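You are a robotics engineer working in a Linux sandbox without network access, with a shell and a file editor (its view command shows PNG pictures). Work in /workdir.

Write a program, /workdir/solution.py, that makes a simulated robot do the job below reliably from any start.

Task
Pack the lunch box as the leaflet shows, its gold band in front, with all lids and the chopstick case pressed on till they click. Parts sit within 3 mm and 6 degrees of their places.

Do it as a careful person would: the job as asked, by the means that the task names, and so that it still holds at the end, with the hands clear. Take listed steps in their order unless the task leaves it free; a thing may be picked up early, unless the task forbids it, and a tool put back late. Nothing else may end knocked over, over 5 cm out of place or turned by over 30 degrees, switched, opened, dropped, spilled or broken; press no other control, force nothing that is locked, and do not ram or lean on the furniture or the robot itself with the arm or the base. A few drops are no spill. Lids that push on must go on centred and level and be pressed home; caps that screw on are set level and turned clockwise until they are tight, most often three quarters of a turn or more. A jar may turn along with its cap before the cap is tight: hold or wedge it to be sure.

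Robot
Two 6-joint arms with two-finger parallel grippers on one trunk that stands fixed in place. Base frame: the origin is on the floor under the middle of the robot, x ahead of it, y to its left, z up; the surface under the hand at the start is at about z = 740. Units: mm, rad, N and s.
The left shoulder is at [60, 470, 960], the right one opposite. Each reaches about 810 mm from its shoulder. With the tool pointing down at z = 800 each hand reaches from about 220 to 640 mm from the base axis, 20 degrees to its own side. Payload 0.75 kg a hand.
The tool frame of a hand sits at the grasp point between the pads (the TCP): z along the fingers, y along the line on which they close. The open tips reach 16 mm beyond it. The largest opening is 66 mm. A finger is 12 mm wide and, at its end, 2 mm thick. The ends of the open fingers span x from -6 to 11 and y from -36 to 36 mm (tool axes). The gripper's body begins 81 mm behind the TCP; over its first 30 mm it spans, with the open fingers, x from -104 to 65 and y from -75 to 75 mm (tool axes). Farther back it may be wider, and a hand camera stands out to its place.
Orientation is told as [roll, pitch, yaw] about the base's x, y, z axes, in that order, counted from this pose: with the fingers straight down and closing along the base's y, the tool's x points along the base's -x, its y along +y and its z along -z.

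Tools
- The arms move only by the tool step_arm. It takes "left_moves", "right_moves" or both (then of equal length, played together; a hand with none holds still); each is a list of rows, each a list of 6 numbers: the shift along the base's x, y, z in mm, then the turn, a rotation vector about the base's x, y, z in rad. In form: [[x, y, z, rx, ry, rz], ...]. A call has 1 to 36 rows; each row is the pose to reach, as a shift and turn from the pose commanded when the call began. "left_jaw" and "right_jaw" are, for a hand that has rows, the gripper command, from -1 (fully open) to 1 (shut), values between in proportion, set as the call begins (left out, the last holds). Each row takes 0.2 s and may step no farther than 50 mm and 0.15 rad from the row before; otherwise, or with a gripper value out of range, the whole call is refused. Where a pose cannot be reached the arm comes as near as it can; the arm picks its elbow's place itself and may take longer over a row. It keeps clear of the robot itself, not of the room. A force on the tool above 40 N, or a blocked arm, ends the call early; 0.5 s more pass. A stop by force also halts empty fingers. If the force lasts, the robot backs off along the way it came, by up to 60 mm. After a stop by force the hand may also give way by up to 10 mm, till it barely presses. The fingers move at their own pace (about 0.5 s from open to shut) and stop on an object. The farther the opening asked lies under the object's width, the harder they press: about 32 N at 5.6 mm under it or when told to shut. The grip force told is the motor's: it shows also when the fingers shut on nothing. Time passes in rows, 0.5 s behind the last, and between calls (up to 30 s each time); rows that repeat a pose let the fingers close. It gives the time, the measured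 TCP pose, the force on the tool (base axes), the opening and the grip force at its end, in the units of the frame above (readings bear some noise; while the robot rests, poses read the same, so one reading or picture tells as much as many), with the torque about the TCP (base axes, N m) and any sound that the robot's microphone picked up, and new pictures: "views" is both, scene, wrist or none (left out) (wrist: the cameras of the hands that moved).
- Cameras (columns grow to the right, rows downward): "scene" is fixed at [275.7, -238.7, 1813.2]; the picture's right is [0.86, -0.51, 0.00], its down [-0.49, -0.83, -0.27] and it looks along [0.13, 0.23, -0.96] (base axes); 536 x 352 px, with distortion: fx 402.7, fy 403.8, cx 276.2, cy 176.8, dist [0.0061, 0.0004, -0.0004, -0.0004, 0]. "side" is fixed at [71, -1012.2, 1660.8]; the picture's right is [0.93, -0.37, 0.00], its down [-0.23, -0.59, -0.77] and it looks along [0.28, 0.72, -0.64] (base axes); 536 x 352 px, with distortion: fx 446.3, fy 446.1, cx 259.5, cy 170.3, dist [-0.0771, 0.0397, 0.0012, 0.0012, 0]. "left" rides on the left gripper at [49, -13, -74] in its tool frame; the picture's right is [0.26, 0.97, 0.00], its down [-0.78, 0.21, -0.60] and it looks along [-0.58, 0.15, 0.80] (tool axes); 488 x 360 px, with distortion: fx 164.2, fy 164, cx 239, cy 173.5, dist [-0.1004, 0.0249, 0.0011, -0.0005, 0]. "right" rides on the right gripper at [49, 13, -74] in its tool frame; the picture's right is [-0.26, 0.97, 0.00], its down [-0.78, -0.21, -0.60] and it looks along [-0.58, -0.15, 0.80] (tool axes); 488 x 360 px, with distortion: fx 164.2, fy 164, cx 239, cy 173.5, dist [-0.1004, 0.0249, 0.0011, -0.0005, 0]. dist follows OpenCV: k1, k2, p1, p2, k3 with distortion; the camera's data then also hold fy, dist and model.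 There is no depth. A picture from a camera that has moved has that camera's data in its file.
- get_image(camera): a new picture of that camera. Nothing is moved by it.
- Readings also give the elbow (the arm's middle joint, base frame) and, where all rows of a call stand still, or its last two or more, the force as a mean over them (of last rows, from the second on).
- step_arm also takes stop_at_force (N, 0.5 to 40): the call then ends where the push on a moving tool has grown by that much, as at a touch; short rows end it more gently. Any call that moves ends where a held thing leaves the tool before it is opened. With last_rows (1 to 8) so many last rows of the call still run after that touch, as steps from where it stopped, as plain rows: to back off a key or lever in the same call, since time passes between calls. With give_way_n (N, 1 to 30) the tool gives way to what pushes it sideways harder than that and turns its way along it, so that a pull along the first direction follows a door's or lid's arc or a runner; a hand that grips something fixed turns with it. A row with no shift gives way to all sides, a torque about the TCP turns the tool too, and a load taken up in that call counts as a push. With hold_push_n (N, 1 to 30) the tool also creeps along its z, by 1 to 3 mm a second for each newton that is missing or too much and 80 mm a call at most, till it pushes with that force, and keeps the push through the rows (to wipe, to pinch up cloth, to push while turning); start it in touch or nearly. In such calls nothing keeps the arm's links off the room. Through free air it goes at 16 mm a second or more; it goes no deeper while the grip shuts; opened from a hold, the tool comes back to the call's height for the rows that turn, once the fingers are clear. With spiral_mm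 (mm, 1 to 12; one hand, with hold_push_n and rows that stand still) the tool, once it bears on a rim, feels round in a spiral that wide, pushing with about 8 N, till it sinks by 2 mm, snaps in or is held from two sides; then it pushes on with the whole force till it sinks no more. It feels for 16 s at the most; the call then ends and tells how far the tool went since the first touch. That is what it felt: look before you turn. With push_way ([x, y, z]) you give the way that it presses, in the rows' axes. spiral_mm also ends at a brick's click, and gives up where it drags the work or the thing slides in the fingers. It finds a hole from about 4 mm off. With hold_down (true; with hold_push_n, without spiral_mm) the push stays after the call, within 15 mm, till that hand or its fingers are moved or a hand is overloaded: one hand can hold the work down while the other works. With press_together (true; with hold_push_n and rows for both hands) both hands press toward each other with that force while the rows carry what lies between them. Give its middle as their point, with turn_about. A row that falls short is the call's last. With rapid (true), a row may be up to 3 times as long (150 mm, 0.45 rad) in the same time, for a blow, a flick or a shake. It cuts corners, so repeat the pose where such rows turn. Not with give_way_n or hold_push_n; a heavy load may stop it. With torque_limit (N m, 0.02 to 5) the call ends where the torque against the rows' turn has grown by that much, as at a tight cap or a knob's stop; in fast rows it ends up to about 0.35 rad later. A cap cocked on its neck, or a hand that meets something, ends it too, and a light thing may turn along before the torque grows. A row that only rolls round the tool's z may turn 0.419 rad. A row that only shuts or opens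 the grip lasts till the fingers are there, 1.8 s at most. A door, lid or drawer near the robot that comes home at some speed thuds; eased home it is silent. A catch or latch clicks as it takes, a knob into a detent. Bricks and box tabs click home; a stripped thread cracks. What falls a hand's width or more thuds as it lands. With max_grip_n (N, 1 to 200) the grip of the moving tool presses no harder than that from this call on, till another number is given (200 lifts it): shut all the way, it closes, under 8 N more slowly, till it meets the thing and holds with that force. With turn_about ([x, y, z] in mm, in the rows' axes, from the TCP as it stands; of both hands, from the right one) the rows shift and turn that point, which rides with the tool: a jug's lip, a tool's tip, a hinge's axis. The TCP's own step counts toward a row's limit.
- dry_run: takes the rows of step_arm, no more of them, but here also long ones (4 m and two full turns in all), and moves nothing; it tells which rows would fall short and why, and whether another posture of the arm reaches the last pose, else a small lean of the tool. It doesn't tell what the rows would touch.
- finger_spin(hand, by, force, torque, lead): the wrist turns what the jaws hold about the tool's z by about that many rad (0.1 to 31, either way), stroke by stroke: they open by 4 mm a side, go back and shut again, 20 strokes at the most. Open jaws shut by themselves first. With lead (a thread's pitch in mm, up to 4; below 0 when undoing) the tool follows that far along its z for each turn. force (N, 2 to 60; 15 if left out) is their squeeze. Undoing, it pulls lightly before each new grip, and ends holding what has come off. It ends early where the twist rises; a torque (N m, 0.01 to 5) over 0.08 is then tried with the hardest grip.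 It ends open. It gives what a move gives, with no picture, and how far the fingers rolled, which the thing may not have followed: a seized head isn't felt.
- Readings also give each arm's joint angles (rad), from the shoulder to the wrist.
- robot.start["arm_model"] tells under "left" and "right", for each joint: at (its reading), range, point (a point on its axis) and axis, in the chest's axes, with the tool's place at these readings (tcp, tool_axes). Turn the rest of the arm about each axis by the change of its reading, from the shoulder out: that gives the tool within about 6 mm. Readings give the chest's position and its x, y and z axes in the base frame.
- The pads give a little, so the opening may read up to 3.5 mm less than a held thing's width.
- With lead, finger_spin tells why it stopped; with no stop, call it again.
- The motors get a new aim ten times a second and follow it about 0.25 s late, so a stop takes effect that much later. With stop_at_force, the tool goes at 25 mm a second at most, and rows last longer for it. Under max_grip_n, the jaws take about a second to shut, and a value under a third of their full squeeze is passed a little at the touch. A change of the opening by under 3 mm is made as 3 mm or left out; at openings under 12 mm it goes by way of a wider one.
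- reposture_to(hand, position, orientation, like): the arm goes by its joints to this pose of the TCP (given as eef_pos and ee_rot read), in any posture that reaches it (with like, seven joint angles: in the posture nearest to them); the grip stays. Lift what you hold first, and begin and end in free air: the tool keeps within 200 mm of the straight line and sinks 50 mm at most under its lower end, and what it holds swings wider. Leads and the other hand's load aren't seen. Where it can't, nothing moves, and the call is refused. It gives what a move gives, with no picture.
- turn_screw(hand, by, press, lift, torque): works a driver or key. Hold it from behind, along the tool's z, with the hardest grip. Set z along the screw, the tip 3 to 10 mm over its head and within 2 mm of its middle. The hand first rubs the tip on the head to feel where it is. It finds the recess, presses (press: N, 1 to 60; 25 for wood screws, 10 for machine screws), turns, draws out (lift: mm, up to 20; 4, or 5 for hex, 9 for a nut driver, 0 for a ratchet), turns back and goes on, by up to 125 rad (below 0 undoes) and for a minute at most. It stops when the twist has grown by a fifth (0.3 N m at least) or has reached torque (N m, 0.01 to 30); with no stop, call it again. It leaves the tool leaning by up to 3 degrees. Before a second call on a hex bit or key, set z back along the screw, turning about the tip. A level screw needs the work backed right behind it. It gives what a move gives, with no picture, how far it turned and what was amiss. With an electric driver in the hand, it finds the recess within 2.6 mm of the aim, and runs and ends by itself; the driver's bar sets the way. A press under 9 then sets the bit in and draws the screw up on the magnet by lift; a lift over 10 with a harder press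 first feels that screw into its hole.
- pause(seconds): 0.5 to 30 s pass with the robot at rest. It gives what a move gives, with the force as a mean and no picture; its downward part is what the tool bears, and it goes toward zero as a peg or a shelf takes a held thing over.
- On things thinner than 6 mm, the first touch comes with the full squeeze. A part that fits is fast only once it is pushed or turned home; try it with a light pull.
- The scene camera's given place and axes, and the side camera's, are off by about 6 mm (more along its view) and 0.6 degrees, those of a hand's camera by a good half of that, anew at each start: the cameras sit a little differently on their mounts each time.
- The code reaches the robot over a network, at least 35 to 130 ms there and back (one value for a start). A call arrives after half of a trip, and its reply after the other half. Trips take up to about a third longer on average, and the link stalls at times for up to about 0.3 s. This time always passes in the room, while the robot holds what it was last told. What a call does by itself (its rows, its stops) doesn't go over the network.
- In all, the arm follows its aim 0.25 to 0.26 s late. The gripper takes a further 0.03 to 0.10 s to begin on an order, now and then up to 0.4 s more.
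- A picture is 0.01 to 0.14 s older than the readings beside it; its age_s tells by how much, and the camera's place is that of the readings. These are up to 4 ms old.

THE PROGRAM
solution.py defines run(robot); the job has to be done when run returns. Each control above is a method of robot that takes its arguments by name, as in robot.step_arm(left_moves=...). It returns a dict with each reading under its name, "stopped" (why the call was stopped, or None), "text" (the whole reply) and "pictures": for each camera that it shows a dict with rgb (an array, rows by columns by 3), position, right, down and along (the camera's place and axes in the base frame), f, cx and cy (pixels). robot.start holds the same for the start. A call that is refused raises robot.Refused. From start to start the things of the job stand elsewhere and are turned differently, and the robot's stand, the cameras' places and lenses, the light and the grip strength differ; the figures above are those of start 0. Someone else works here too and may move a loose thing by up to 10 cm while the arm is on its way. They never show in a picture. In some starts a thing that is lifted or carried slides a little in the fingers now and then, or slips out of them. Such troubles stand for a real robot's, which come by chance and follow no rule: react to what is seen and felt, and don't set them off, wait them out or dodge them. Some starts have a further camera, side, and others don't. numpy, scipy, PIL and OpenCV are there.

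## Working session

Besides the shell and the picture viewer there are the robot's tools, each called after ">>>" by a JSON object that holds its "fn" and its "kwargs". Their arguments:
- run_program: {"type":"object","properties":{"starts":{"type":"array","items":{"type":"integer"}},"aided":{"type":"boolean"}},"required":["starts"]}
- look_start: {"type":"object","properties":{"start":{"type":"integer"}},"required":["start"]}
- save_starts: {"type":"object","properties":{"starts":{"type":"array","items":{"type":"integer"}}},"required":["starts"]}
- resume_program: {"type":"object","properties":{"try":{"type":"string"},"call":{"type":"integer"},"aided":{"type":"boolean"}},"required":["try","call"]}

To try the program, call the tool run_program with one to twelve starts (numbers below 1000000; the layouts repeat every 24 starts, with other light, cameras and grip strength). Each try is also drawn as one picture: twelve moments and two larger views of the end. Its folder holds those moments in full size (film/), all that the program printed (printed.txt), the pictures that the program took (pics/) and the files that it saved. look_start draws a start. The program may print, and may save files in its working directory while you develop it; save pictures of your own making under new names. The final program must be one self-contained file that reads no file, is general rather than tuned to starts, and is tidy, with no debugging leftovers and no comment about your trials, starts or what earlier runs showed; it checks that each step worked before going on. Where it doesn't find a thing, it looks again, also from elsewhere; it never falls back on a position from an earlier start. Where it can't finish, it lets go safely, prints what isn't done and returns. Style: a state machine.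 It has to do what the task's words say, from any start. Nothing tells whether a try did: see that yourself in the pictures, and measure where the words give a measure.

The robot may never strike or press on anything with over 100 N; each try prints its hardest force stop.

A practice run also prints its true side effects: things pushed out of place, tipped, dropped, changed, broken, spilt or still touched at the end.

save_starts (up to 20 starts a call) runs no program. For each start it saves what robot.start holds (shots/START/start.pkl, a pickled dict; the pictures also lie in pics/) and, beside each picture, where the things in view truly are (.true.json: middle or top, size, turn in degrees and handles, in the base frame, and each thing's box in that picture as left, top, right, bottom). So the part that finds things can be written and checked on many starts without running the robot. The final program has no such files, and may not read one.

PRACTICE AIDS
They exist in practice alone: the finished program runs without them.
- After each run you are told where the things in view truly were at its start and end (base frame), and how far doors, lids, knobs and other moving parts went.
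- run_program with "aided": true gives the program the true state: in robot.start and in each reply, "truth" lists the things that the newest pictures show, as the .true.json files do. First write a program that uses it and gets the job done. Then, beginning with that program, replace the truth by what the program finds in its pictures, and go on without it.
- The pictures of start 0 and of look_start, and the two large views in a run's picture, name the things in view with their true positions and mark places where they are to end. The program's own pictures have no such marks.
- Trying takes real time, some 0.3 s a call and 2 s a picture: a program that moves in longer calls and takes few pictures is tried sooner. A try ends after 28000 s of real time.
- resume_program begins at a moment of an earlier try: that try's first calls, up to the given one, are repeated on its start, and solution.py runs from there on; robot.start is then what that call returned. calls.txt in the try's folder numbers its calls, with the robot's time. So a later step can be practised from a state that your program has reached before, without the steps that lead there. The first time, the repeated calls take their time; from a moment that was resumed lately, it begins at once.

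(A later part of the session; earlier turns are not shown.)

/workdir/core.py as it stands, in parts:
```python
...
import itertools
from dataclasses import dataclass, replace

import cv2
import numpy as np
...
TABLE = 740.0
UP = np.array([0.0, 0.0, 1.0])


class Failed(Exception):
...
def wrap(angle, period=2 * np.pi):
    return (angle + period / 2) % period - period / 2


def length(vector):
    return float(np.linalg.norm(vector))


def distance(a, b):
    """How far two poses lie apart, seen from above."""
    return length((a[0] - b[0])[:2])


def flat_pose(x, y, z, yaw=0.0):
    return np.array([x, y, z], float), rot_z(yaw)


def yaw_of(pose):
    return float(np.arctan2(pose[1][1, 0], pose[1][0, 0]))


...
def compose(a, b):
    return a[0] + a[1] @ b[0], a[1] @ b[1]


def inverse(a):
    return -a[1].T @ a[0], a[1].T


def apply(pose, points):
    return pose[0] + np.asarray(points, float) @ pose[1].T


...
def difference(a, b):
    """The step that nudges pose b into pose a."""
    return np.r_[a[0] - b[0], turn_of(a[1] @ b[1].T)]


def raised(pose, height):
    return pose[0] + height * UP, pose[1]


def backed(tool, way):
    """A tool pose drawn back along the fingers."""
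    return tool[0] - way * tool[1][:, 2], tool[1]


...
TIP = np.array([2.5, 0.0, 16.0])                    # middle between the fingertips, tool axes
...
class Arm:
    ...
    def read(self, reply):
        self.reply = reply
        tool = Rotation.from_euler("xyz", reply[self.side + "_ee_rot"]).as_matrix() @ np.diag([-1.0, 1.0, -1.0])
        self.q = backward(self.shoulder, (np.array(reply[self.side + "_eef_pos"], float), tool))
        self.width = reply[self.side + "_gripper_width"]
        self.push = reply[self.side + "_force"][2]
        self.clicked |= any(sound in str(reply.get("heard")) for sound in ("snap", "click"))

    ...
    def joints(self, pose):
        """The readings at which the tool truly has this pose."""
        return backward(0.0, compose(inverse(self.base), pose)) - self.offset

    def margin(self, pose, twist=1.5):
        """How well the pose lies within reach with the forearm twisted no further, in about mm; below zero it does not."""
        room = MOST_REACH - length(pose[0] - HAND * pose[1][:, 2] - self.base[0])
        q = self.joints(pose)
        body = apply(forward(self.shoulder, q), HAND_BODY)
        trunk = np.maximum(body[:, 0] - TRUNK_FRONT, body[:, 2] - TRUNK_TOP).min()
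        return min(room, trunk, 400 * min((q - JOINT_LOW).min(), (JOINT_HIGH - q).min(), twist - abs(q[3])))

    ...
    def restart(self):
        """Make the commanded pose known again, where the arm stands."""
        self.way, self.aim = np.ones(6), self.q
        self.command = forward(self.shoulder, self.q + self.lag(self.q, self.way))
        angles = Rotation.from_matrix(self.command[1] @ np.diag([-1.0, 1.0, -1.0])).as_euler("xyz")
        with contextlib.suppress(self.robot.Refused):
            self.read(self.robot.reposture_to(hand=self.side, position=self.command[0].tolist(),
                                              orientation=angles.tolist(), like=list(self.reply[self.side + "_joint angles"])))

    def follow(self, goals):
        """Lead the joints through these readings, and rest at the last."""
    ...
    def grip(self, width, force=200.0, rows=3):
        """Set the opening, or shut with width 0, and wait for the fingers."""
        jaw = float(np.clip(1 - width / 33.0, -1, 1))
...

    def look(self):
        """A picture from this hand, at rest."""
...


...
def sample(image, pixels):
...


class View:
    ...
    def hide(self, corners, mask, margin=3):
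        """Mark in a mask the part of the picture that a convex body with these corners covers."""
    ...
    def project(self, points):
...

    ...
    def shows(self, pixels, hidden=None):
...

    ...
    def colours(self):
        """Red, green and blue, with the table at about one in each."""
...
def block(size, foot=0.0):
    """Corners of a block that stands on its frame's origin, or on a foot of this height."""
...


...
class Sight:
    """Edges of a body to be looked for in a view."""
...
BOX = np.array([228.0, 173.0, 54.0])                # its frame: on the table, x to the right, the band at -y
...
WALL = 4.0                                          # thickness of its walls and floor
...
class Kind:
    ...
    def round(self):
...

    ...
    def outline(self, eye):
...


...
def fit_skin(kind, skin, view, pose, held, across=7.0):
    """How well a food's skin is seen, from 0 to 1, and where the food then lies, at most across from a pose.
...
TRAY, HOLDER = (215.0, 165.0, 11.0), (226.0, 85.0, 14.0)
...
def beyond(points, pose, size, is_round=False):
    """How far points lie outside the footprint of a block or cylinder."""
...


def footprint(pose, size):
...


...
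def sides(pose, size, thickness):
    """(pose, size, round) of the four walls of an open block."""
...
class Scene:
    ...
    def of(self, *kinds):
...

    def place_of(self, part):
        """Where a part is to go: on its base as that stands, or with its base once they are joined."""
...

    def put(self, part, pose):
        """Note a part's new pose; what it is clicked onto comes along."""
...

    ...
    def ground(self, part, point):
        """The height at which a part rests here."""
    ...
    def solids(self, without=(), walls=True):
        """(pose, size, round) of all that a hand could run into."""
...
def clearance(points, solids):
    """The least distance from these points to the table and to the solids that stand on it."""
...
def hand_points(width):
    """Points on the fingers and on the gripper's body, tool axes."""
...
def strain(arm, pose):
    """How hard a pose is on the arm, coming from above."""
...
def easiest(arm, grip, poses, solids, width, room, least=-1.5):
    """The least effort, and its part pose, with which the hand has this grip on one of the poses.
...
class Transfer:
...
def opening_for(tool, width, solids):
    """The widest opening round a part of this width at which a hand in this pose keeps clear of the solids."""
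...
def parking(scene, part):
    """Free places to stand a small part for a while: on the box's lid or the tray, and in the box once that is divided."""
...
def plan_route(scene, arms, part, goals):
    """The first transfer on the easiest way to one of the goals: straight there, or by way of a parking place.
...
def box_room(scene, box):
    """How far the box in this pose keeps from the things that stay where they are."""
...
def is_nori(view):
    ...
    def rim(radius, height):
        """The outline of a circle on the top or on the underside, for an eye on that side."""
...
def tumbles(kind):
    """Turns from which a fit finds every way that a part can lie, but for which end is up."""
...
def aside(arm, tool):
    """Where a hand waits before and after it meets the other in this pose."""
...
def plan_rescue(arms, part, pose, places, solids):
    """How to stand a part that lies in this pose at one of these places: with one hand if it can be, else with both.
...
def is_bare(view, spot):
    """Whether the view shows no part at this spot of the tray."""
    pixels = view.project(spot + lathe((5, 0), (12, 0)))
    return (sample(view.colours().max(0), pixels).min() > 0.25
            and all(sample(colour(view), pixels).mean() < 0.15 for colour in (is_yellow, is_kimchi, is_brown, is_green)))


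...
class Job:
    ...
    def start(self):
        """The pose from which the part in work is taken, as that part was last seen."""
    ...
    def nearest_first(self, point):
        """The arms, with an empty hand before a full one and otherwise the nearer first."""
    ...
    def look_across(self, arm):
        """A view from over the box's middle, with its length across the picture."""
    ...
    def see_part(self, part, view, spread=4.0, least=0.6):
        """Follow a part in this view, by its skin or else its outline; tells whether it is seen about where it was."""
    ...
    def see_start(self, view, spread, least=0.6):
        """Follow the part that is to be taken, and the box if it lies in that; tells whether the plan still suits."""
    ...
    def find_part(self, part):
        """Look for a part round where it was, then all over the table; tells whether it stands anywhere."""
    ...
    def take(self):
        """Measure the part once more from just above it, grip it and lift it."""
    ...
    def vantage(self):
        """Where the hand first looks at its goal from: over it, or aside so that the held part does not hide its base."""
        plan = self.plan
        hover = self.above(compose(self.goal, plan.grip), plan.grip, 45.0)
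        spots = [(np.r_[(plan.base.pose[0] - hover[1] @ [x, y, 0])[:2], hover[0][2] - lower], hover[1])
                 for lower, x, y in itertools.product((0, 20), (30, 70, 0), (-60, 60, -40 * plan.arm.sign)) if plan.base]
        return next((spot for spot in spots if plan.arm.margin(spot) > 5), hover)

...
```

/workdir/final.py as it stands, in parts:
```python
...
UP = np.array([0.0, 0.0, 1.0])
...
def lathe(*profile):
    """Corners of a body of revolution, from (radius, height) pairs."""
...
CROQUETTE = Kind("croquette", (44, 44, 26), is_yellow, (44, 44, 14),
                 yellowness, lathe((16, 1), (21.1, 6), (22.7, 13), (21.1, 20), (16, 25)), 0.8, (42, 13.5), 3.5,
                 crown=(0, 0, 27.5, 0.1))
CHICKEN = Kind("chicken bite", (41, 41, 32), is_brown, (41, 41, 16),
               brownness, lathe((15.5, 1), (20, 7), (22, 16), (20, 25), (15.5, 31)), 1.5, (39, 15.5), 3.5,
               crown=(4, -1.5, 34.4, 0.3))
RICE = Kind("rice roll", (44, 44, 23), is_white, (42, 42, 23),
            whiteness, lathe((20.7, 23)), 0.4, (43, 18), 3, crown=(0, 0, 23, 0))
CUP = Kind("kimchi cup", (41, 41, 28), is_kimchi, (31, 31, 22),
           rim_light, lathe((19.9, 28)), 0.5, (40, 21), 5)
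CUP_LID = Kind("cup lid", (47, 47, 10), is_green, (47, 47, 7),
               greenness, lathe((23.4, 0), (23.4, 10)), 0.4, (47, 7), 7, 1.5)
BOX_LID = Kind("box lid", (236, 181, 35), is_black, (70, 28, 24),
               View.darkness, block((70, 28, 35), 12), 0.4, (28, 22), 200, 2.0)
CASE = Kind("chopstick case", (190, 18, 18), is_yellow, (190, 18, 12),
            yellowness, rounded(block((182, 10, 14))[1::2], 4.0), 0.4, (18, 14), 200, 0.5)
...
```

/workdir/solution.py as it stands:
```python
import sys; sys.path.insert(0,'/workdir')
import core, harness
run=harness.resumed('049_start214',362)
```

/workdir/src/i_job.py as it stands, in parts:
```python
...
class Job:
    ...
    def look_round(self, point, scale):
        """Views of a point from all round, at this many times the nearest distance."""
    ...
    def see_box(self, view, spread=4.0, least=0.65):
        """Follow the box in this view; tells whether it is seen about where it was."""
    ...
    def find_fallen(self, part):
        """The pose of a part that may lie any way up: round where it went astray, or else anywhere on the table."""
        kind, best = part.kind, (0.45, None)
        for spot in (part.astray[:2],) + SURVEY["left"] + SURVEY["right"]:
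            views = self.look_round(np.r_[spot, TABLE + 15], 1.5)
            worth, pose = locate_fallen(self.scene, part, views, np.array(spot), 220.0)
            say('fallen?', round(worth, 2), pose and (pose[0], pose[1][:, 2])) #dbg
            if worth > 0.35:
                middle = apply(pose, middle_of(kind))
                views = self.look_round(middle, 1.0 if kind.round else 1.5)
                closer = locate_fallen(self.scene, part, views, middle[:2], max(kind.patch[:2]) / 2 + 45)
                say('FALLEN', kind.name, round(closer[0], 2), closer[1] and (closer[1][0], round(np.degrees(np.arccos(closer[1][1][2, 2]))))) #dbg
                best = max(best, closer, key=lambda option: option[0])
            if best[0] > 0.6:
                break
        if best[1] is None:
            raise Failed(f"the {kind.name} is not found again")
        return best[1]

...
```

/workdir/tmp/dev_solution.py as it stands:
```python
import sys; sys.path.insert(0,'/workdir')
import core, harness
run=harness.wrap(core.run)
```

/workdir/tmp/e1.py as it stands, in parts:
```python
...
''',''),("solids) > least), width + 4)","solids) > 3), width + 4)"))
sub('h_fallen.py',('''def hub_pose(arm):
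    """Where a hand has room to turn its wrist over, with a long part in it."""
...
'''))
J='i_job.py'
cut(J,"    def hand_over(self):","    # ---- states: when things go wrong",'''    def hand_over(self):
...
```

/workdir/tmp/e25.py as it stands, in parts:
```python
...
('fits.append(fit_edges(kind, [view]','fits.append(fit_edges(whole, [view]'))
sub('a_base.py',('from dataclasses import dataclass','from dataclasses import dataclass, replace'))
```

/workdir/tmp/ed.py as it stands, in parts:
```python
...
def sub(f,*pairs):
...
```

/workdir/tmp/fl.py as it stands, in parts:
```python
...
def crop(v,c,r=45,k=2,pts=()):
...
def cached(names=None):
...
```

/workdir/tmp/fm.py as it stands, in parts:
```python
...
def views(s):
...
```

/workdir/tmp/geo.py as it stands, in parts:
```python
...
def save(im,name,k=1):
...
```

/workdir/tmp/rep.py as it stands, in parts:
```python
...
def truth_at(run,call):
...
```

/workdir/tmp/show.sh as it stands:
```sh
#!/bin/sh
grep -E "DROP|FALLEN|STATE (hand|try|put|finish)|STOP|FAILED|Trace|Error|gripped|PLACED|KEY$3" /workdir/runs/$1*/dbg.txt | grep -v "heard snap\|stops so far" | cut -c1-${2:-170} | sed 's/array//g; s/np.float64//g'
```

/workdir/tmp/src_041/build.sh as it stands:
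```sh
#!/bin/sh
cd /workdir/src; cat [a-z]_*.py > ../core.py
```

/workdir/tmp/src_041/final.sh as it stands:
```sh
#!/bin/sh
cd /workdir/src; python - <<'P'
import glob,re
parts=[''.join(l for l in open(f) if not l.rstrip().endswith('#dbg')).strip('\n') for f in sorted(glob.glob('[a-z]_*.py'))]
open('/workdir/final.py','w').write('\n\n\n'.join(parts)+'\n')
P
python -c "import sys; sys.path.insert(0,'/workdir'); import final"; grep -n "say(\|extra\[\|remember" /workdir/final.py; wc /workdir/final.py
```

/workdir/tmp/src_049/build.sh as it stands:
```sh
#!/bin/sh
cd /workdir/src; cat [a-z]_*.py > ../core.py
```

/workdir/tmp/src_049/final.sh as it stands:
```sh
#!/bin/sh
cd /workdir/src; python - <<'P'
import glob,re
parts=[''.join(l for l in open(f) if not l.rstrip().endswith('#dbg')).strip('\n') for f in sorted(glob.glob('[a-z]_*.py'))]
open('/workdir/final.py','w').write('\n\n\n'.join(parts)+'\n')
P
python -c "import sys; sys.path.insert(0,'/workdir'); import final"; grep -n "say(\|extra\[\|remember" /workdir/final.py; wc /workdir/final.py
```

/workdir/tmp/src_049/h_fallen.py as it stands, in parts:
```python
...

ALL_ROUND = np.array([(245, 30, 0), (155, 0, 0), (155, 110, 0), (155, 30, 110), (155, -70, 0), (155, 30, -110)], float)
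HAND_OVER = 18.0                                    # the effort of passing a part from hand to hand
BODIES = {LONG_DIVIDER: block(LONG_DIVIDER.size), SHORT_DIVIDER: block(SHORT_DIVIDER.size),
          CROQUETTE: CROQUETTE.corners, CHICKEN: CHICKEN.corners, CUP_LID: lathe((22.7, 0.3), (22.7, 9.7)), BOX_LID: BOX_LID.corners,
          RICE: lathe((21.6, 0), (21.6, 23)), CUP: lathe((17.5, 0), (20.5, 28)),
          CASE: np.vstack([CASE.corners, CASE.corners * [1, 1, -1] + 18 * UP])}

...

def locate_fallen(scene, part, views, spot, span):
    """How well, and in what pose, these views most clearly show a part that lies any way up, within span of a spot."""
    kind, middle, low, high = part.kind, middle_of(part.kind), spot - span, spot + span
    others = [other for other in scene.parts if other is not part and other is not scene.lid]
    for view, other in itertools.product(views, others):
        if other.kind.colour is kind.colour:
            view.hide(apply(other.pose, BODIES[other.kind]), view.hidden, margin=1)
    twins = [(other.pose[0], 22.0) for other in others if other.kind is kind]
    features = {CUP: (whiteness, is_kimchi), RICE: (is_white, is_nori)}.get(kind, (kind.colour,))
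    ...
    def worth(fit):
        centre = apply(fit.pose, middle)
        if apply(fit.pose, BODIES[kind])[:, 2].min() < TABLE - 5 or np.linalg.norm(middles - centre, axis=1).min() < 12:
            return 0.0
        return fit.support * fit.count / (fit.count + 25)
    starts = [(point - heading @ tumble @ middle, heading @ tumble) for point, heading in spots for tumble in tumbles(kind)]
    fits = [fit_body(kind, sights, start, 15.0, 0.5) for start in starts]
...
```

```bash
cd /workdir/tmp; cat addfall.py tf.py; ls falls; sh show.sh 048 150 | grep -E "DROP|FALLEN|gripped" | head -30
```

```text
"addfall.py RUN first last index x y z tilt"
from fl import *
import glob
run=glob.glob('/workdir/runs/'+sys.argv[1]+'*')[0].split('/')[-1]; a,b,i=map(int,sys.argv[2:5]); c=list(map(float,sys.argv[5:8]))
L,X=log_of(run); base=X.get('base',0)
calls=[n for n,e in enumerate(L) if a<=n+base<=b and e[0]=='get_image' and e[1]['camera']!='scene']
job=harness.job_at(run,a); del job.resume
F=dict(i=i,truth=dict(centre=c,tilt=int(sys.argv[8])),at=np.array(c),job=harness.dumps(job))
P=[({k:v for k,v in L[n-1][2].items() if k!='truth'},L[n][2]['pictures']) for n in calls]; print(len(P))
pickle.dump([(F,P)],open(f'falls/{run}_{a}.pkl','wb'))
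from fl import *
import time,builtins
builtins.extra={}
rows=[]; tag=sys.argv[1]
for F,job,part,V in cached(sys.argv[2:]):
    t=F['truth']; c=np.array(t['centre'])+[-1,3,0]; t0=time.time(); k=part.kind
    w,p=C.locate_fallen(job.scene,part,V,F['at'][:2],190.)
    e=C.apply(p,k.size[2]/2*C.UP)-c; til=round(np.degrees(np.arccos(p[1][2,2])))
    ok=C.length(e)<(9 if k.round else 14) and (k is C.CASE or abs(til-t['tilt'])<(25 if k is C.CHICKEN else 12))
    print(F['id'][4:],k.name[:5],t['tilt'],f'{w:.2f} t{til}','' if ok else f"BAD {np.round(e).astype(int)} near {min(C.length(p[0]-c) for p in extra['spots']):.0f}",end=' ; ',flush=True)
    if not ok:
        big=max(k.size)>100; pts=lambda v:[(C.apply(p,C.hull_outline(C.BODIES[k],C.apply(C.inverse(p),v.camera[0]))[:,0]),(0,255,0))]
        r=np.hstack([crop(v,c,*((80,1) if big else (40,2)),pts(v)) for v in V]); cv2.putText(r,f"{F['id']} t{t['tilt']}",(2,14),0,.5,(255,255,0)); rows.append(r)
if rows: save(np.vstack(rows[:10]),tag)
038_start105.pkl
039_start112.pkl
039_start113.pkl
039_start114.pkl
039_start115.pkl
040_start116.pkl
040_start117.pkl
040_start118.pkl
040_start119.pkl
045_start100_1006.pkl
045_start100_1095.pkl
045_start100_1113.pkl
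045_start100_1259.pkl
[240 454s] gripped 2.4 30.4 [-0.  -0.2 -1.  -0.1  0.1 -0.3]
[249 465s] DROP long divider 0.35 [494.9 104.1 850.5] box 115 -> ([493.0, 70.0, 763.0], -94.0, 0, 82)
[293 537s] FALLEN long divider 0.85 (([493.4,  64.2, 740.1]), 1)
[310 570s] gripped 2.4 30.1 [-0.3  0.1 -0.3 -0.6  0.6  0.2]
[409 730s] gripped 2.4 30.5 [ 0.8 -0.  -0.8  0.1  0.   0. ]
[418 742s] DROP short divider 0.56 [386.4  30.7 844.9] box 25 -> ([400.0, 19.0, 772.0], -47.0, 8, 15)
[462 808s] FALLEN short divider 0.89 (([398.1,  17.1, 749.7]), 8)
[484 846s] gripped 2.4 30.0 [-0.1 -0.2  2.1  0.6  0.   0.2]
[552 949s] gripped 41.4 3.6 [-0.4 -0.6 -0.9 -0.5  0.5  0. ]
[560 958s] DROP croquette 0.08 [391.8 214.4 826.5] box 211 -> ([391.0, 213.0, 757.0], -92.0, 0, 209)
[604 1025s] FALLEN croquette 0.91 (([392.2, 208.5, 743.4]), 0)
[620 1054s] gripped 41.4 3.9 [-1.4  0.8 -0.6  0.3  0.6  0.3]
[664 1128s] gripped 41.4 4.0 [ 0.4  1.6 -0.8  0.6  0.5 -0.3]
[673 1138s] DROP croquette 0.22 [317.4 165.  826.2] box 153 -> ([336.0, 225.0, 756.0], 61.0, 159, 214)
[717 1207s] FALLEN croquette 0.93 (([340.7, 223.7, 770.8]), 163)
[736 1245s] gripped 42.6 3.5 [-0.2  0.2 -0.8 -0.7  0.   0.2]
[764 1301s] gripped 41.7 4.3 [ 1.1  1.3 -1.6 -0.1 -0.9 -0.2]
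[824 1404s] FALLEN croquette 0.92 (([ 388.7, -309.6,  750.3]), 0)
[842 1435s] gripped 41.4 3.7 [-0.9 -0.5 -0.4 -0.3 -0.1 -0.1]
[889 1504s] gripped 38.4 4.2 [-0.5 -0.4 -2.3 -0.3 -0.2 -0. ]
[898 1514s] DROP chicken bite 0.12 [309.3 113.3 826.7] box 100 -> ([309.0, 120.0, 760.0], -88.0, 0, 107)
[941 1575s] FALLEN chicken bite 0.88 (([308.7, 116.1, 743.7]), 0)
[960 1612s] gripped 38.7 3.7 [ 0.2  0.5 -1.8 -0.2 -0.5  0.4]
[1014 1688s] gripped 38.1 3.8 [ 0.4  0.8 -1.2  0.5 -0.1 -0.2]
[1047 1738s] gripped 38.1 3.2 [-0.6  1.4 -1.8  0.4 -0.2 -0. ]
[1079 1794s] gripped 38.4 3.6 [-0.6  0.1 -0.1 -0.2  0.2 -0.3]
[1088 1804s] DROP chicken bite 0.26 [282.8 -33.4 830. ] box -49 -> ([284.0, -34.0, 760.0], -98.0, 0, -50)
[1130 1859s] FALLEN chicken bite 0.78 (([281.8, -36.5, 744. ]), 0)
[1144 1893s] gripped 39.3 5.2 [-0.5  0.6 -1.7  0.3  0.4 -0.1]
[1177 1945s] gripped 38.7 4.3 [ 0.4 -0.3  1.  -0.   0.4 -0.4]
```

```bash
cd /workdir/tmp; sh show.sh 048 130 | grep -E "DROP rice|FALLEN rice" | head -30; grep -E "STATE search_fallen rice|fallen\?" ../runs/048*/dbg.txt | tail -14 | cut -c1-60; cat > tr2.py <<'E'
"tr2.py RUN name call...: truth at calls"
from rep import *
import glob
run=glob.glob('/workdir/runs/'+sys.argv[1]+'*')[0].split('/')[-1]
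for c in sys.argv[3:]:
    print(c,[(t['centre'],t['yaw'],t['tilt']) for t in truth_at(run,int(c)) if t['name'].startswith(sys.argv[2])])
E
```

```text
[1313 2148s] DROP rice roll 0.55 [283.2   4.9 829.8] box -14 -> ([291.0, -3.0, 765.0], 166.0, 93, -20)
[1356 2219s] FALLEN rice roll 0.55 (([289.8, -14.2, 767.6]), 77)
[1393 2282s] FALLEN rice roll 0.69 (([291.7,   2.6, 762.4]), 88)
[1474 2421s] FALLEN rice roll 0.38 (([ 666.2, -296. ,  760.3]), 63)
[1512 2497s] FALLEN rice roll 0.48 (([284. , -13.2, 791.2]), 96)
[1586 2628s] FALLEN rice roll 0.51 (([282.9, -13.8, 793.1]), 96)
[1640 2722s] FALLEN rice roll 0.41 (([ 645.8, -189.5,  760.8]), 75)
[1697 2830s] FALLEN rice roll 0.61 (([283.6,   8.7, 766.1]), 92)
[1755 2933s] FALLEN rice roll 0.54 (([292.3, -14.8, 788.3]), 93)
[1793 3002s] FALLEN rice roll 0.47 (([292.6, -16.2, 786.7]), 91)
[1830 3067s] FALLEN rice roll 0.17 (([489.4, 553.2, 822. ]), 161)
[1885 3168s] FALLEN rice roll 0.61 (([294.8,   7.9, 766.3]), 94)
[1940 3269s] FALLEN rice roll 0.53 (([289.5, -15.7, 791.9]), 89)
[1977 3334s] FALLEN rice roll 0.64 (([290.8,   6.1, 762.1]), 90)
[2079 3551s] FALLEN rice roll 0.51 (([283.3, -24.9, 792. ]), 98)
[2117 3628s] FALLEN rice roll 0.54 (([284.3, -25.5, 790.3]), 91)
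[2154 3699s] FALLEN rice roll 0.17 (([489.5, 553.5, 821.3]), 160)
[2209 3803s] FALLEN rice roll 0.52 (([280.8, -25.1, 778. ]), 100)
[2263 3900s] FALLEN rice roll 0.38 (([ 669.4, -294.5,  770.2]), 120)
[2320 4006s] FALLEN rice roll 0.63 (([282.8,  -0.8, 764. ]), 93)
[1867 3134s] fallen? 0.62 (array([295. ,   6.2, 766.6]), arr
[1903 3206s] STATE search_fallen rice roll
[1921 3232s] fallen? 0.63 (array([293.9,   9.5, 792.9]), arr
[1959 3300s] fallen? 0.58 (array([295. ,  11.7, 784.4]), arr
[2043 3495s] STATE search_fallen rice roll
[2061 3518s] fallen? 0.61 (array([284.4,  -7.1, 768.2]), arr
[2098 3587s] fallen? 0.56 (array([284.4, -26.6, 798.9]), arr
[2136 3664s] fallen? 0.41 (array([434.3, 505.8, 761.6]), arr
[2172 3733s] fallen? 0.15 (array([555.9, 442.6, 763.1]), arr
[2191 3769s] fallen? 0.67 (array([283.3,  -3.9, 765.2]), arr
[2227 3836s] fallen? 0.27 (array([ 334.6, -481.7,  781.3]), 
[2245 3868s] fallen? 0.45 (array([ 667.5, -338.7,  776.7]), 
[2284 3947s] STATE search_fallen rice roll
[2302 3972s] fallen? 0.58 (array([284.1,  -2. , 764.4]), arr
```

```bash
cd /workdir/tmp; python tr2.py 048 rice 1356 1393 1512 1586 1755 1793 1940 2079 2117 2209 | cut -c1-150; python tr2.py 048 'lunch box' 1356 2117 | cut -c1-100;  grep -h "level" ../runs/048*/dbg.txt | head -0; python vw.py 048 1495 1512 291 -3 765 60 2
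```

```text
1356 [([291.0, -3.0, 765.0], 166.0, 93), ([386.0, 77.0, 755.0], -92.0, 0)]
1393 [([291.0, -3.0, 765.0], 166.0, 93), ([386.0, 77.0, 755.0], -92.0, 0)]
1512 [([283.0, 0.0, 765.0], 168.0, 93), ([386.0, 77.0, 755.0], -92.0, 0)]
1586 [([283.0, 0.0, 765.0], 168.0, 93), ([386.0, 77.0, 755.0], -92.0, 0)]
1755 [([294.0, -1.0, 766.0], 168.0, 93), ([386.0, 77.0, 755.0], -92.0, 0)]
1793 [([294.0, -1.0, 766.0], 168.0, 93), ([386.0, 77.0, 755.0], -92.0, 0)]
1940 [([290.0, 0.0, 765.0], 168.0, 93), ([386.0, 77.0, 755.0], -92.0, 0)]
2079 [([283.0, -11.0, 764.0], 169.0, 93), ([386.0, 77.0, 755.0], -92.0, 0)]
2117 [([283.0, -11.0, 764.0], 169.0, 93), ([386.0, 77.0, 755.0], -92.0, 0)]
2209 [([283.0, -11.0, 764.0], 169.0, 93), ([386.0, 77.0, 755.0], -92.0, 0)]
1356 [([303.0, -95.0, 767.0], -97.0, 0), ([480.0, -363.0, 757.0], 1.0, 0)]
2117 [([301.0, -109.0, 767.0], -97.0, 0), ([480.0, -363.0, 757.0], 1.0, 0)]
[1497, 1500, 1503, 1506, 1509, 1512]
```

View /workdir/tmp/a.png

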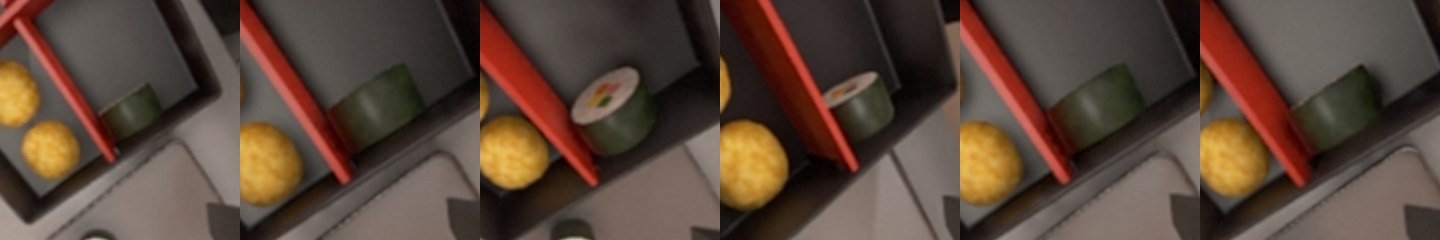

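```bash
cd /workdir/tmp; python addfall.py 048 1339 1356 6 291 -3 765 93; python addfall.py 048 1376 1393 6 291 -3 765 93;  python addfall.py 048 1495 1512 6 283 0 765 93; python addfall.py 048 1569 1586 6 283 0 765 93; python addfall.py 048 1738 1755 6 294 -1 766 93;  python addfall.py 048 1923 1940 6 290 0 765 93; python addfall.py 048 2062 2079 6 283 -11 764 93; time python tf.py b rice; echo
```

```text
6
6
6
6
6
6
6
105.4 rice  6 0.73 t5  ; 112.0 rice  180 0.81 t180  ; 112.7 rice  180 0.81 t180  ; 113.8 rice  74 0.70 t74  ; 114.2 rice  180 0.81 t174  ; 114.6 rice  84 0.79 t82  ; 115.0 rice  93 0.66 t91  ; 100_1006.0 rice  93 0.79 t94  ; 100_1095.0 rice  90 0.75 t91  ; 100_1113.0 rice  90 0.79 t97  ; 100_1259.0 rice  90 0.80 t92  ; 101_1339.0 rice  93 0.59 t93  ; 101_1376.0 rice  93 0.69 t88  ; 101_1495.0 rice  93 0.44 t117 BAD [ 5  3 16] near 14 ; 101_1569.0 rice  93 0.50 t96 BAD [ 3 -6 27] near 14 ; 101_1738.0 rice  93 0.45 t94 BAD [ 2 -3 20] near 13 ; 101_1923.0 rice  93 0.51 t96 BAD [ 2 -5 27] near 14 ; 101_2062.0 rice  93 0.63 t94  ; 
real	3m41.850s
user	3m40.596s
sys	0m0.142s
```

```bash
cd /workdir/tmp; python - <<'E'
from ed import *
sub('h_fallen.py',('''        centre = apply(fit.pose, middle)
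        if apply(fit.pose, BODIES[kind])[:, 2].min() < TABLE - 5 or np.linalg.norm(middles - centre, axis=1).min() < 12:
            return 0.0
        return fit.support * fit.count / (fit.count + 25)
''','''        centre, lowest = apply(fit.pose, middle), apply(fit.pose, BODIES[kind])[:, 2].min()
        if lowest < TABLE - 5 or np.linalg.norm(middles - centre, axis=1).min() < 12:
            return 0.0
        alone = kind.round and np.linalg.norm((middles - centre)[:, :2], axis=1).min() > 40
        hovers = alone and lowest > scene.ground(part, centre) + 9
        return (0.7 if hovers else 1.0) * fit.support * fit.count / (fit.count + 25)
'''),
('''def locate_fallen(''','''def hide_walls(scene, view, point):
    """Leave out of a view the box's walls and the dividers that stand between it and this point."""
    dividers = [(part.pose, part.kind.size, False) for part in scene.parts if part.kind.slots and part.packed]
    for pose, size, _ in sides(scene.box, BOX, WALL) + dividers:
        if apply(inverse(pose), [view.camera[0], point])[:, np.argmin(size)].prod() < 0:
            view.hide(apply(pose, block(size)), view.hidden, margin=1)


def locate_fallen('''))
E
cd ..; sh src/build.sh; cd tmp; sed 's/^    w,p=C.locate_fallen.*/    [C.hide_walls(job.scene,v,c) for v in V if k.round]; w,p=C.locate_fallen(job.scene,part,V,c[:2]+[6,-6],66.)/' tf.py > tf2.py; time python tf2.py b rice; echo
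```

```text
105.4 rice  6 0.52 t5  ; 112.0 rice  180 0.81 t180  ; 112.7 rice  180 0.81 t180  ; 113.8 rice  74 0.77 t74  ; 114.2 rice  180 0.81 t174  ; 114.6 rice  84 0.79 t82  ; 115.0 rice  93 0.77 t96  ; 100_1006.0 rice  93 0.82 t95  ; 100_1095.0 rice  90 0.75 t91  ; 100_1113.0 rice  90 0.79 t97  ; 100_1259.0 rice  90 0.81 t91  ; 101_1339.0 rice  93 0.63 t94  ; 101_1376.0 rice  93 0.80 t88 BAD [ 0 -9 -3] near 16 ; 101_1495.0 rice  93 0.50 t79 BAD [ 2 -4  6] near 14 ; 101_1569.0 rice  93 0.60 t93  ; 101_1738.0 rice  93 0.44 t87 BAD [-8  6  5] near 15 ; 101_1923.0 rice  93 0.51 t76 BAD [ 2 -3  8] near 14 ; 101_2062.0 rice  93 0.66 t94  ; 
real	2m52.663s
user	2m51.373s
sys	0m0.120s
```

```bash
cd /workdir/tmp; python - <<'E'
from fl import *
for F,job,part,V in cached(['rice']):
    if '105.4' in F['id']:
        c=np.array(F['truth']['centre'],float); print(F['truth'],job.scene.ground(part,c),C.beyond(c,job.scene.box,C.BOX),[(p.kind.name,round(C.length((p.pose[0]-c)[:2]))) for p in job.scene.parts if p.kind.round])
        save(np.hstack([crop(v,c,50,2) for v in V]),'a')
E
```

```text
{'name': 'rice roll slice', 'centre': [297.0, 115.0, 804.0], 'size': [44.0, 44.0, 23.0], 'yaw': -88.0, 'tilt': 6, 'foot_top_z': [790.0, 817.0]} 744.0 -28.109992510128663 [('croquette', 54), ('croquette', 236), ('chicken bite', 54), ('chicken bite', 147), ('rice roll', 124), ('rice roll', 97), ('kimchi cup', 318), ('kimchi cup', 292), ('cup lid', 468), ('cup lid', 413)]
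```

View /workdir/tmp/a.png

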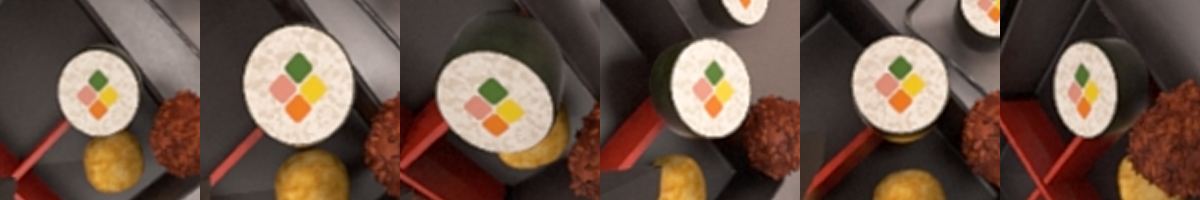

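```bash
cd /workdir/tmp; python - <<'E'
from ed import *
sub('h_fallen.py',('''        hovers = alone and lowest > scene.ground(part, centre) + 9
''','''        hovers = alone and scene.ground(part, centre) + 9 < lowest < TABLE + BOX[2] - 10
'''),
('''ALL_ROUND = np.array(''','''# Places of the camera for a look at a point from all round: above it, back from it and beside it.
ALL_ROUND = np.array('''),
('''          CROQUETTE: CROQUETTE.corners, CHICKEN: CHICKEN.corners, CUP_LID: lathe((22.7, 0.3), (22.7, 9.7)), BOX_LID: BOX_LID.corners,
          RICE: lathe((21.6, 0), (21.6, 23)), CUP: lathe((17.5, 0), (20.5, 28)),
          CASE: np.vstack([CASE.corners, CASE.corners * [1, 1, -1] + 18 * UP])}''',
'''          CROQUETTE: CROQUETTE.corners, CHICKEN: CHICKEN.corners, RICE: lathe((21.6, 0), (21.6, 23)),
          CUP: lathe((17.5, 0), (20.5, 28)), CUP_LID: lathe((22.7, 0.3), (22.7, 9.7)), BOX_LID: BOX_LID.corners,
          CASE: np.vstack([CASE.corners, CASE.corners * [1, 1, -1] + 18 * UP])}'''))
sub('i_job.py',('''                views = self.look_round(middle, 1.0 if kind.round else 1.5)
''','''                views = self.look_round(middle, 1.0 if kind.round else 1.5)
                if kind.round and beyond(middle, self.scene.box, BOX) < 0:
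                    self.see_box(views[0], 8.0)
                    for view in views:
                        hide_walls(self.scene, view, middle)
'''))
E
cd ..; sh src/final.sh; awk 'length>120{print FILENAME": "FNR": "length}' final.py | wc -l; awk 'length>124{print FNR": "length}' final.py | wc -l;  awk '{ if (length>m) m=length } END {print m}' final.py; grep -n "#dbg" -v src/*.py | awk -F: '{l=$0; sub(/^[^:]*:[^:]*:/,"",l); if (length(l)>120) print $1":"$2":"length(l)}' | tr '\n' ' '
```

```text
  2618  16135 130756 /workdir/final.py
44
14
135
src/b_arm.py:78:123 src/b_arm.py:128:127 src/b_arm.py:198:133 src/b_arm.py:210:127 src/b_arm.py:233:123 src/c_view.py:173:122 src/c_view.py:176:124 src/c_view.py:225:123 src/d_box.py:142:126 src/e_parts.py:233:121 src/f_scene.py:71:121 src/f_scene.py:133:122 src/g_plan.py:68:121 src/g_plan.py:118:123 src/g_plan.py:152:124 src/g_plan.py:153:122 src/g_plan.py:198:124 src/g_plan.py:203:128 src/g_plan.py:214:123 src/g_plan.py:222:122 src/g_plan.py:223:123 src/g_plan.py:224:135 src/h_fallen.py:37:124 src/h_fallen.py:48:128 src/h_fallen.py:86:125 src/h_fallen.py:150:124 src/h_fallen.py:215:129 src/h_fallen.py:231:123 src/h_fallen.py:240:126 src/h_fallen.py:244:121 src/h_fallen.py:248:129 src/i_job.py:10:121 src/i_job.py:144:131 src/i_job.py:276:121 src/i_job.py:279:122 src/i_job.py:453:125 src/i_job.py:477:131 src/i_job.py:506:121 src/i_job.py:561:122 src/i_job.py:565:121 src/i_job.py:643:123 src/i_job.py:779:124 src/i_job.py:783:124 src/i_job.py:793:121 
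```

```bash
cd /workdir/src; for f in [a-z]_*.py; do awk -v f=$f 'length>120 && !/#dbg$/{print substr(f,1,1) FNR"|"$0}' $f; done
```

```text
b78|        """How well the pose lies within reach with the forearm twisted no further, in about mm; below zero it does not."""
b128|                                              orientation=angles.tolist(), like=list(self.reply[self.side + "_joint angles"])))
b198|            error = np.r_[(apply(pose, point) - apply(self.pose, point)) @ axes[:, :2], difference(pose, self.pose)[3:] @ axes[:, 2]]
b210|            self.follow([self.joints(raised(start, -depth * (cycle + share) / 4)) + step * (middle + np.sin(2 * np.pi * share))
b233|            self.follow([self.joints((start[0] + sunk * way, start[1])) + (lead - sunk) * slope / (slope @ slope) + steer])
c173|        fall = {"falls": fall, "peaks": profile[:, 1:-1], "steps": abs(fall)}[self.sense] * (shown[:, :-2] & shown[:, 2:])
c176|        shift = steps[1:-1][best] + np.clip(0.25 * (before - after) / np.minimum(before - 2 * peak + after, -1e-6), -.5, .5)
c225|    guesses = [compose(view.tool, (np.array(shift), np.eye(3))) for shift in itertools.product((0.0, 7.0, -7.0), repeat=3)]
d142|    chosen = (grey > 110) & (rgb.max(1) < 245) & (np.ptp(rgb, axis=1) < 0.3 * grey) & (rgb[:, 1] < rgb[:, ::2].mean(1) * 1.07)
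e233|    fits = (fit_skin(part.kind, skin, view, pose, held) for skin in part.skins if length(view.camera[0] - pose[0]) < 220)
f71|        return compose(self.place_of(part.base) if part.clicked and part.kind is CUP_LID else part.base.pose, part.place)
f133|            nearest = sorted((view for view in views if view.shows(view.project(apply(pose, kind.corners))).mean() > 0.6),
g68|    for effort, pose in sorted(((e + strain(arm, compose(p, grip)), p) for e, p in poses), key=lambda option: option[0]):
g118|    """Free places to stand a small part for a while: on the box's lid or the tray, and in the box once that is divided."""
g152|    fixed = [(scene.tray, TRAY), (scene.holder, HOLDER)] + [(part.pose, part.kind.size) for part in scene.of(BOX_LID, CASE)]
g153|    return min(min(beyond(edge, pose, size).min(), beyond(footprint(pose, size), box, BOX).min()) for pose, size in fixed)
g198|        room = min(min(box_room(scene, box), 14 + back - footprint(box, BOX)[:, 0].max()) for box in path[1::2] + path[-1:])
g203|            middle = flat_pose(*station[0] + [dx, dy, 0], yaw_of(scene.box) + share * wrap(yaw_of(station) - yaw_of(scene.box)))
g214|    for side, offset, flip, lean, arm in itertools.product(range(4), (-55, -28, 28, 55), (0, np.pi), (0, 0.25, 0.5), arms):
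g222|            effort = 100 * (1 - count / len(path)) + (lean / 0.3) ** 2 + strain(arm, tools[0]) + strain(arm, tools[count])
g223|            effort += np.mean([abs(np.cross(a[0] - b[0], b[1] @ grip[0])[2]) / 150 for a, b in zip(path[1:], path)] or [0])
g224|            if count and effort < best[0] and all(clearance(apply(tool, hand_points(16)), solids) > 3 for tool in tools[:count + 1:3]):
h37|        return outline[abs(outline[:, 0, 2] - np.clip(eye[2], 0, kind.size[2])) > 0.1] if abs(eye[2] - 11) > 30 else outline
h48|        return [Sight(view, 0.3 * is_nori(view) - light, flank)] + [Sight(view, light, rim(20.9, height)) for height in (0, 23)]
h86|        rings = [sample(groove, view.project(apply(pose, lathe((radius, height))))) for radius in np.arange(17.0, 21.1, 0.5)]
h150|    starts = [(point - heading @ tumble @ middle, heading @ tumble) for point, heading in spots for tumble in tumbles(kind)]
h215|            margin = min(arm.margin(stop, np.pi) for arm, tool in tools for stop in (tool, backed(tool, 70.0), aside(arm, tool)))
h231|        effort += easiest(arm, grip, [(0.0, pose)], solids, width, 8.0, -4.5)[0] + 3 * (part.rescues - 1) * chance.random()
h240|    takes = sorted((taking(arm, *option) for option in loose_grips(kind, pose) for arm in arms), key=lambda take: take.effort)
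h244|        best = min(best, replace(put, effort=take.effort + put.effort, start=pose), key=lambda transfer: transfer.effort)
h248|    pairs = [(take, put) for take in takes[:30] for put in puts if take.arm is not put.arm and take.effort + put.effort < np.inf]
i10|            and all(sample(colour(view), pixels).mean() < 0.15 for colour in (is_yellow, is_kimchi, is_brown, is_green)))
i144|            pose = next((pose for pose in ((spot - tool @ TIP, tool) for tool in turns) if arm.margin(raised(pose, 70)) > 3), None)
i276|        """Look for the box from above with either hand, each time where it last showed; once it is shut, for its lid."""
i279|            if self.see_part(lid, self.look_across(self.nearest_first(lid.pose[0])[0]), least=0.5) or self.find_part(lid):
i453|        plan, direct = plan_route(scene, self.arms, part, [scene.place_of(part)] if self.box_ready else parking(scene, part))
i477|        return (square or part.kind is CUP or part.clicked) and distance(plan.start, plan.goal) < 9 and plan.start[1][2, 2] > 0.999
i506|        return self.take if self.see_start(arm.look(), 3.0 if part.kind.round else 1.5, least=0.45) else self.search_part
i561|        """Where the hand first looks at its goal from: over it, or aside so that the held part does not hide its base."""
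i565|                 for lower, x, y in itertools.product((0, 20), (30, 70, 0), (-60, 60, -40 * plan.arm.sign)) if plan.base]
i643|        """Dip one end of a divider into the box and lead it to the wall; then level it and rock it in between the ribs."""
i779|        """Plan to take the part in work from this pose by any grip: a long one to its place, a small one to a free spot."""
i783|        plan = plan_rescue(self.arms, part, pose, free if part.kind.round else [scene.place_of(part)], scene.solids([part]))
i793|        opening, top = opening_for(raised(tool, 6), plan.width, solids), apply(plan.start, BODIES[part.kind])[:, 2].max()
```

```bash
cd /workdir/tmp; cat > wrapl.py <<'E'
import glob,re
N={
'b78':'''        """How well a pose lies within reach, the forearm twisted no further, in about mm; below zero it does not."""''',
'b198':'''            shift = apply(pose, point) - apply(self.pose, point)
            error = np.r_[shift @ axes[:, :2], difference(pose, self.pose)[3:] @ axes[:, 2]]''',
'b210':'''            self.follow([self.joints(raised(start, -depth * (cycle + share) / 4))
                         + step * (middle + np.sin(2 * np.pi * share)) for share in np.arange(1, 9) / 8])''','b211':None,
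'b233':'''            push = (lead - sunk) * slope / (slope @ slope)
            self.follow([self.joints((start[0] + sunk * way, start[1])) + push + steer])''',
'c173':'''        fall = {"falls": fall, "peaks": profile[:, 1:-1], "steps": abs(fall)}[self.sense]
        fall = fall * (shown[:, :-2] & shown[:, 2:])''',
'c176':'''        bend = np.minimum(before - 2 * peak + after, -1e-6)
        shift = steps[1:-1][best] + np.clip(0.25 * (before - after) / bend, -0.5, 0.5)''',
'c225':'''    shifts = itertools.product((0.0, 7.0, -7.0), repeat=3)
    guesses = [compose(view.tool, (np.array(shift), np.eye(3))) for shift in shifts]''',
'd142':'''    pale = (np.ptp(rgb, axis=1) < 0.3 * grey) & (rgb[:, 1] < rgb[:, ::2].mean(1) * 1.07)
    chosen = pale & (grey > 110) & (rgb.max(1) < 245)''',
'e233':'''    near = length(view.camera[0] - pose[0]) < 220
    fits = (fit_skin(part.kind, skin, view, pose, held) for skin in part.skins if near)''',
'f71':'''        joined = part.clicked and part.kind is CUP_LID
        return compose(self.place_of(part.base) if joined else part.base.pose, part.place)''',
'f133':'''            corners = apply(pose, kind.corners)
            nearest = sorted((view for view in views if view.shows(view.project(corners)).mean() > 0.6),''',
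'g118':'''    """Free places to stand a small part for a while: on the box's lid, on the tray, or in the divided box."""''',
'g152':'''    fixed = [(scene.tray, TRAY), (scene.holder, HOLDER)]
    fixed += [(part.pose, part.kind.size) for part in scene.of(BOX_LID, CASE)]''',
'g153':'''    return min(np.r_[beyond(edge, pose, size), beyond(footprint(pose, size), box, BOX)].min() for pose, size in fixed)''',
'g198':'''        room = min(min(box_room(scene, box), 14 + back - footprint(box, BOX)[:, 0].max())
                   for box in path[1::2] + path[-1:])''',
'g203':'''            yaw = yaw_of(scene.box) + share * wrap(yaw_of(station) - yaw_of(scene.box))
            middle = flat_pose(*station[0] + [dx, dy, 0], yaw)''',
'g214':'''    options = itertools.product(range(4), (-55, -28, 28, 55), (0, np.pi), (0, 0.25, 0.5), arms)
    for side, offset, flip, lean, arm in options:''',
'g222':'''            effort = 100 * (1 - count / len(path)) + (lean / 0.3) ** 2
            effort += strain(arm, tools[0]) + strain(arm, tools[count])''',
'g223':'''            levers = [abs(np.cross(a[0] - b[0], b[1] @ grip[0])[2]) for a, b in zip(path[1:], path)]
            effort += np.mean(levers or [0]) / 150''',
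'g224':'''            gaps = (clearance(apply(tool, hand_points(16)), solids) for tool in tools[:count + 1:3])
            if count and effort < best[0] and all(gap > 3 for gap in gaps):''',
'h37':'''        on_end = abs(outline[:, 0, 2] - np.clip(eye[2], 0, kind.size[2])) <= 0.1
        return outline[~on_end] if abs(eye[2] - 11) > 30 else outline''',
'h48':'''        ends = [Sight(view, light, rim(20.9, height)) for height in (0, 23)]
        return [Sight(view, 0.3 * is_nori(view) - light, flank)] + ends''',
'h86':'''        rings = [sample(groove, view.project(apply(pose, lathe((radius, height)))))
                 for radius in np.arange(17.0, 21.1, 0.5)]''',
'h150':'''    starts = [(point - heading @ tumble @ middle, heading @ tumble)
              for point, heading in spots for tumble in tumbles(kind)]''',
'h215':'''            margin = min(arm.margin(stop, np.pi)
                         for arm, tool in tools for stop in (tool, backed(tool, 70.0), aside(arm, tool)))''',
'h231':'''        effort += easiest(arm, grip, [(0.0, pose)], solids, width, 8.0, -4.5)[0]
        effort += 3 * (part.rescues - 1) * chance.random()''',
'h248':'''    pairs = [(take, put) for take in takes[:30] for put in puts
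             if take.arm is not put.arm and take.effort + put.effort < np.inf]''',
'i144':'''            poses = ((spot - tool @ TIP, tool) for tool in turns)
            pose = next((pose for pose in poses if arm.margin(raised(pose, 70)) > 3), None)''',
'i276':'''        """Look for the box from above with either hand, each time where it last showed; once shut, for its lid."""''',
'i279':'''            view = self.look_across(self.nearest_first(lid.pose[0])[0])
            if self.see_part(lid, view, least=0.5) or self.find_part(lid):''',
'i453':'''        goals = [scene.place_of(part)] if self.box_ready else parking(scene, part)
        plan, direct = plan_route(scene, self.arms, part, goals)''',
'i477':'''        near = distance(plan.start, plan.goal) < 9 and plan.start[1][2, 2] > 0.999
        return near and (square or part.kind is CUP or part.clicked)''',
'i506':'''        seen = self.see_start(arm.look(), 3.0 if part.kind.round else 1.5, least=0.45)
        return self.take if seen else self.search_part''',
'i561':'''        """Where the hand first looks at its goal from: over it, or aside so that the part does not hide its base."""''',
'i565':'''                 for lower, x, y in shifts if plan.base]''',
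'i643':'''        """Dip one end of a divider into the box and lead it to the wall; then level it and rock it between the ribs."""''',
'i779':'''        """Plan to take the part from this pose by any grip: a long one to its place, a small one to a free spot."""''',
'i783':'''        places = free if part.kind.round else [scene.place_of(part)]
        plan = plan_rescue(self.arms, part, pose, places, scene.solids([part]))''',
'i793':'''        opening = opening_for(raised(tool, 6), plan.width, solids)
        top = apply(plan.start, BODIES[part.kind])[:, 2].max()''',
}
for f in sorted(glob.glob('/workdir/src/[a-z]_*.py')):
    k=f.split('/')[-1][0]; out=[]
    for n,l in enumerate(open(f).read().split('\n'),1):
        r=N.get(f'{k}{n}',l)
        if r is not None: out.append(r)
    s='\n'.join(out).replace('key=lambda option: option[0]','key=FIRST')
    s=re.sub(r'key=lambda (take|transfer|t): \1\.effort','key=EFFORT',s)
    open(f,'w').write(s)
from ed import *
sub('a_base.py',('from dataclasses import dataclass, replace\n','from dataclasses import dataclass, replace\nfrom operator import attrgetter, itemgetter\n'),
('UP = np.array([0.0, 0.0, 1.0])\n','UP = np.array([0.0, 0.0, 1.0])\nFIRST, EFFORT = itemgetter(0), attrgetter("effort")         # keys to rank options by\n'))
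sub('b_arm.py',('''        with contextlib.suppress(self.robot.Refused):
            self.read(self.robot.reposture_to(hand=self.side, position=self.command[0].tolist(),
                                              orientation=angles.tolist(), like=list(self.reply[self.side + "_joint angles"])))''',
'''        posture = list(self.reply[self.side + "_joint angles"])
        with contextlib.suppress(self.robot.Refused):
            self.read(self.robot.reposture_to(hand=self.side, position=self.command[0].tolist(),
                                              orientation=angles.tolist(), like=posture))'''))
sub('i_job.py',('''    return (sample(view.colours().max(0), pixels).min() > 0.25
            and all(sample(colour(view), pixels).mean() < 0.15 for colour in (is_yellow, is_kimchi, is_brown, is_green)))''',
'''    shares = [sample(colour(view), pixels).mean() for colour in (is_yellow, is_kimchi, is_brown, is_green)]
    return sample(view.colours().max(0), pixels).min() > 0.25 and max(shares) < 0.15'''),
('''        spots = [(np.r_[(plan.base.pose[0] - hover''','''        shifts = itertools.product((0, 20), (30, 70, 0), (-60, 60, -40 * plan.arm.sign))
        spots = [(np.r_[(plan.base.pose[0] - hover'''))
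E
cp -r ../src src_051; python wrapl.py; cd ..; sh src/build.sh; sh src/final.sh; awk 'length>120{print FNR": "$0}' final.py; diff <(cat tmp/src_051/[a-z]_*.py) core.py | grep -c "^[<>]"; grep -n -A3 "def rock_down" -A8 final.py; python - <<'E'
import ast,re,builtins
s=open('/workdir/final.py').read(); t=ast.parse(s)
names=[n.name for n in ast.walk(t) if isinstance(n,(ast.FunctionDef,ast.ClassDef))]+[x.id for n in t.body if isinstance(n,ast.Assign) for tt in n.targets for x in ast.walk(tt) if isinstance(x,ast.Name)]
print('unused',[n for n in names if len(re.findall(r'\b'+n+r'\b',s))<2])
import symtable,sys
sys.path.insert(0,'/workdir'); import final
def walk(tb):
    for sy in tb.get_symbols():
        if sy.is_global() and sy.is_referenced() and not hasattr(final,sy.get_name()) and not hasattr(builtins,sy.get_name()): print('undefined',sy.get_name(),tb.get_name())
        if tb.get_type()=='function' and sy.is_local() and not sy.is_referenced() and not sy.is_parameter() and sy.get_name()!='_' and not any(sy.get_name() in [x.get_name() for x in c.get_symbols()] for c in tb.get_children()): print('unused local',sy.get_name(),tb.get_name())
    for c in tb.get_children(): walk(c)
walk(symtable.symtable(s,'f','exec'))
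E
```

```text
  2652  16201 131344 /workdir/final.py
140
322:    def rock_down(self, depth, point, spot, sway):
323-        """Go down by depth while the wrist sways a point of the tool to and fro over a spot, by this vector."""
324-        start, step, middle = self.pose_at(self.aim), self.wrist_step(point, np.r_[sway[:2], 0]), 0.0
325-        for cycle in range(4):
326-            self.follow([self.joints(raised(start, -depth * (cycle + share) / 4))
327-                         + step * (middle + np.sin(2 * np.pi * share)) for share in np.arange(1, 9) / 8])
328-            middle += np.clip(0.7 * (spot - apply(self.pose, point)) @ sway / (sway @ sway), -0.7, 0.7)
329-
330-    def sink(self, depth, force, step=1.5, steady=None, way=-UP):
unused []
undefined x top
undefined y top
unused local at jacobian
unused local start swing
unused local start rock_down
unused local step rock_down
unused local middle rock_down
unused local cycle rock_down
unused local angles lathe
unused local place misses
unused local sense fit_edges
undefined self top
undefined without top
unused local yaws grips
unused local pivot alike
unused local others parking
unused local walls plan_station
unused local groove shows_top
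unused local low locate_fallen
unused local high locate_fallen
unused local twins locate_fallen
unused local width loose_grips
unused local effort loose_grips
unused local point loose_grips
unused local yaws plan_rescue
unused local puts plan_rescue
unused local toward touch
unused local height survey
unused local roll survey
unused local back survey
```

```bash
cd /workdir; cp tmp/dev_solution.py solution.py
```

```text
(no output)
```

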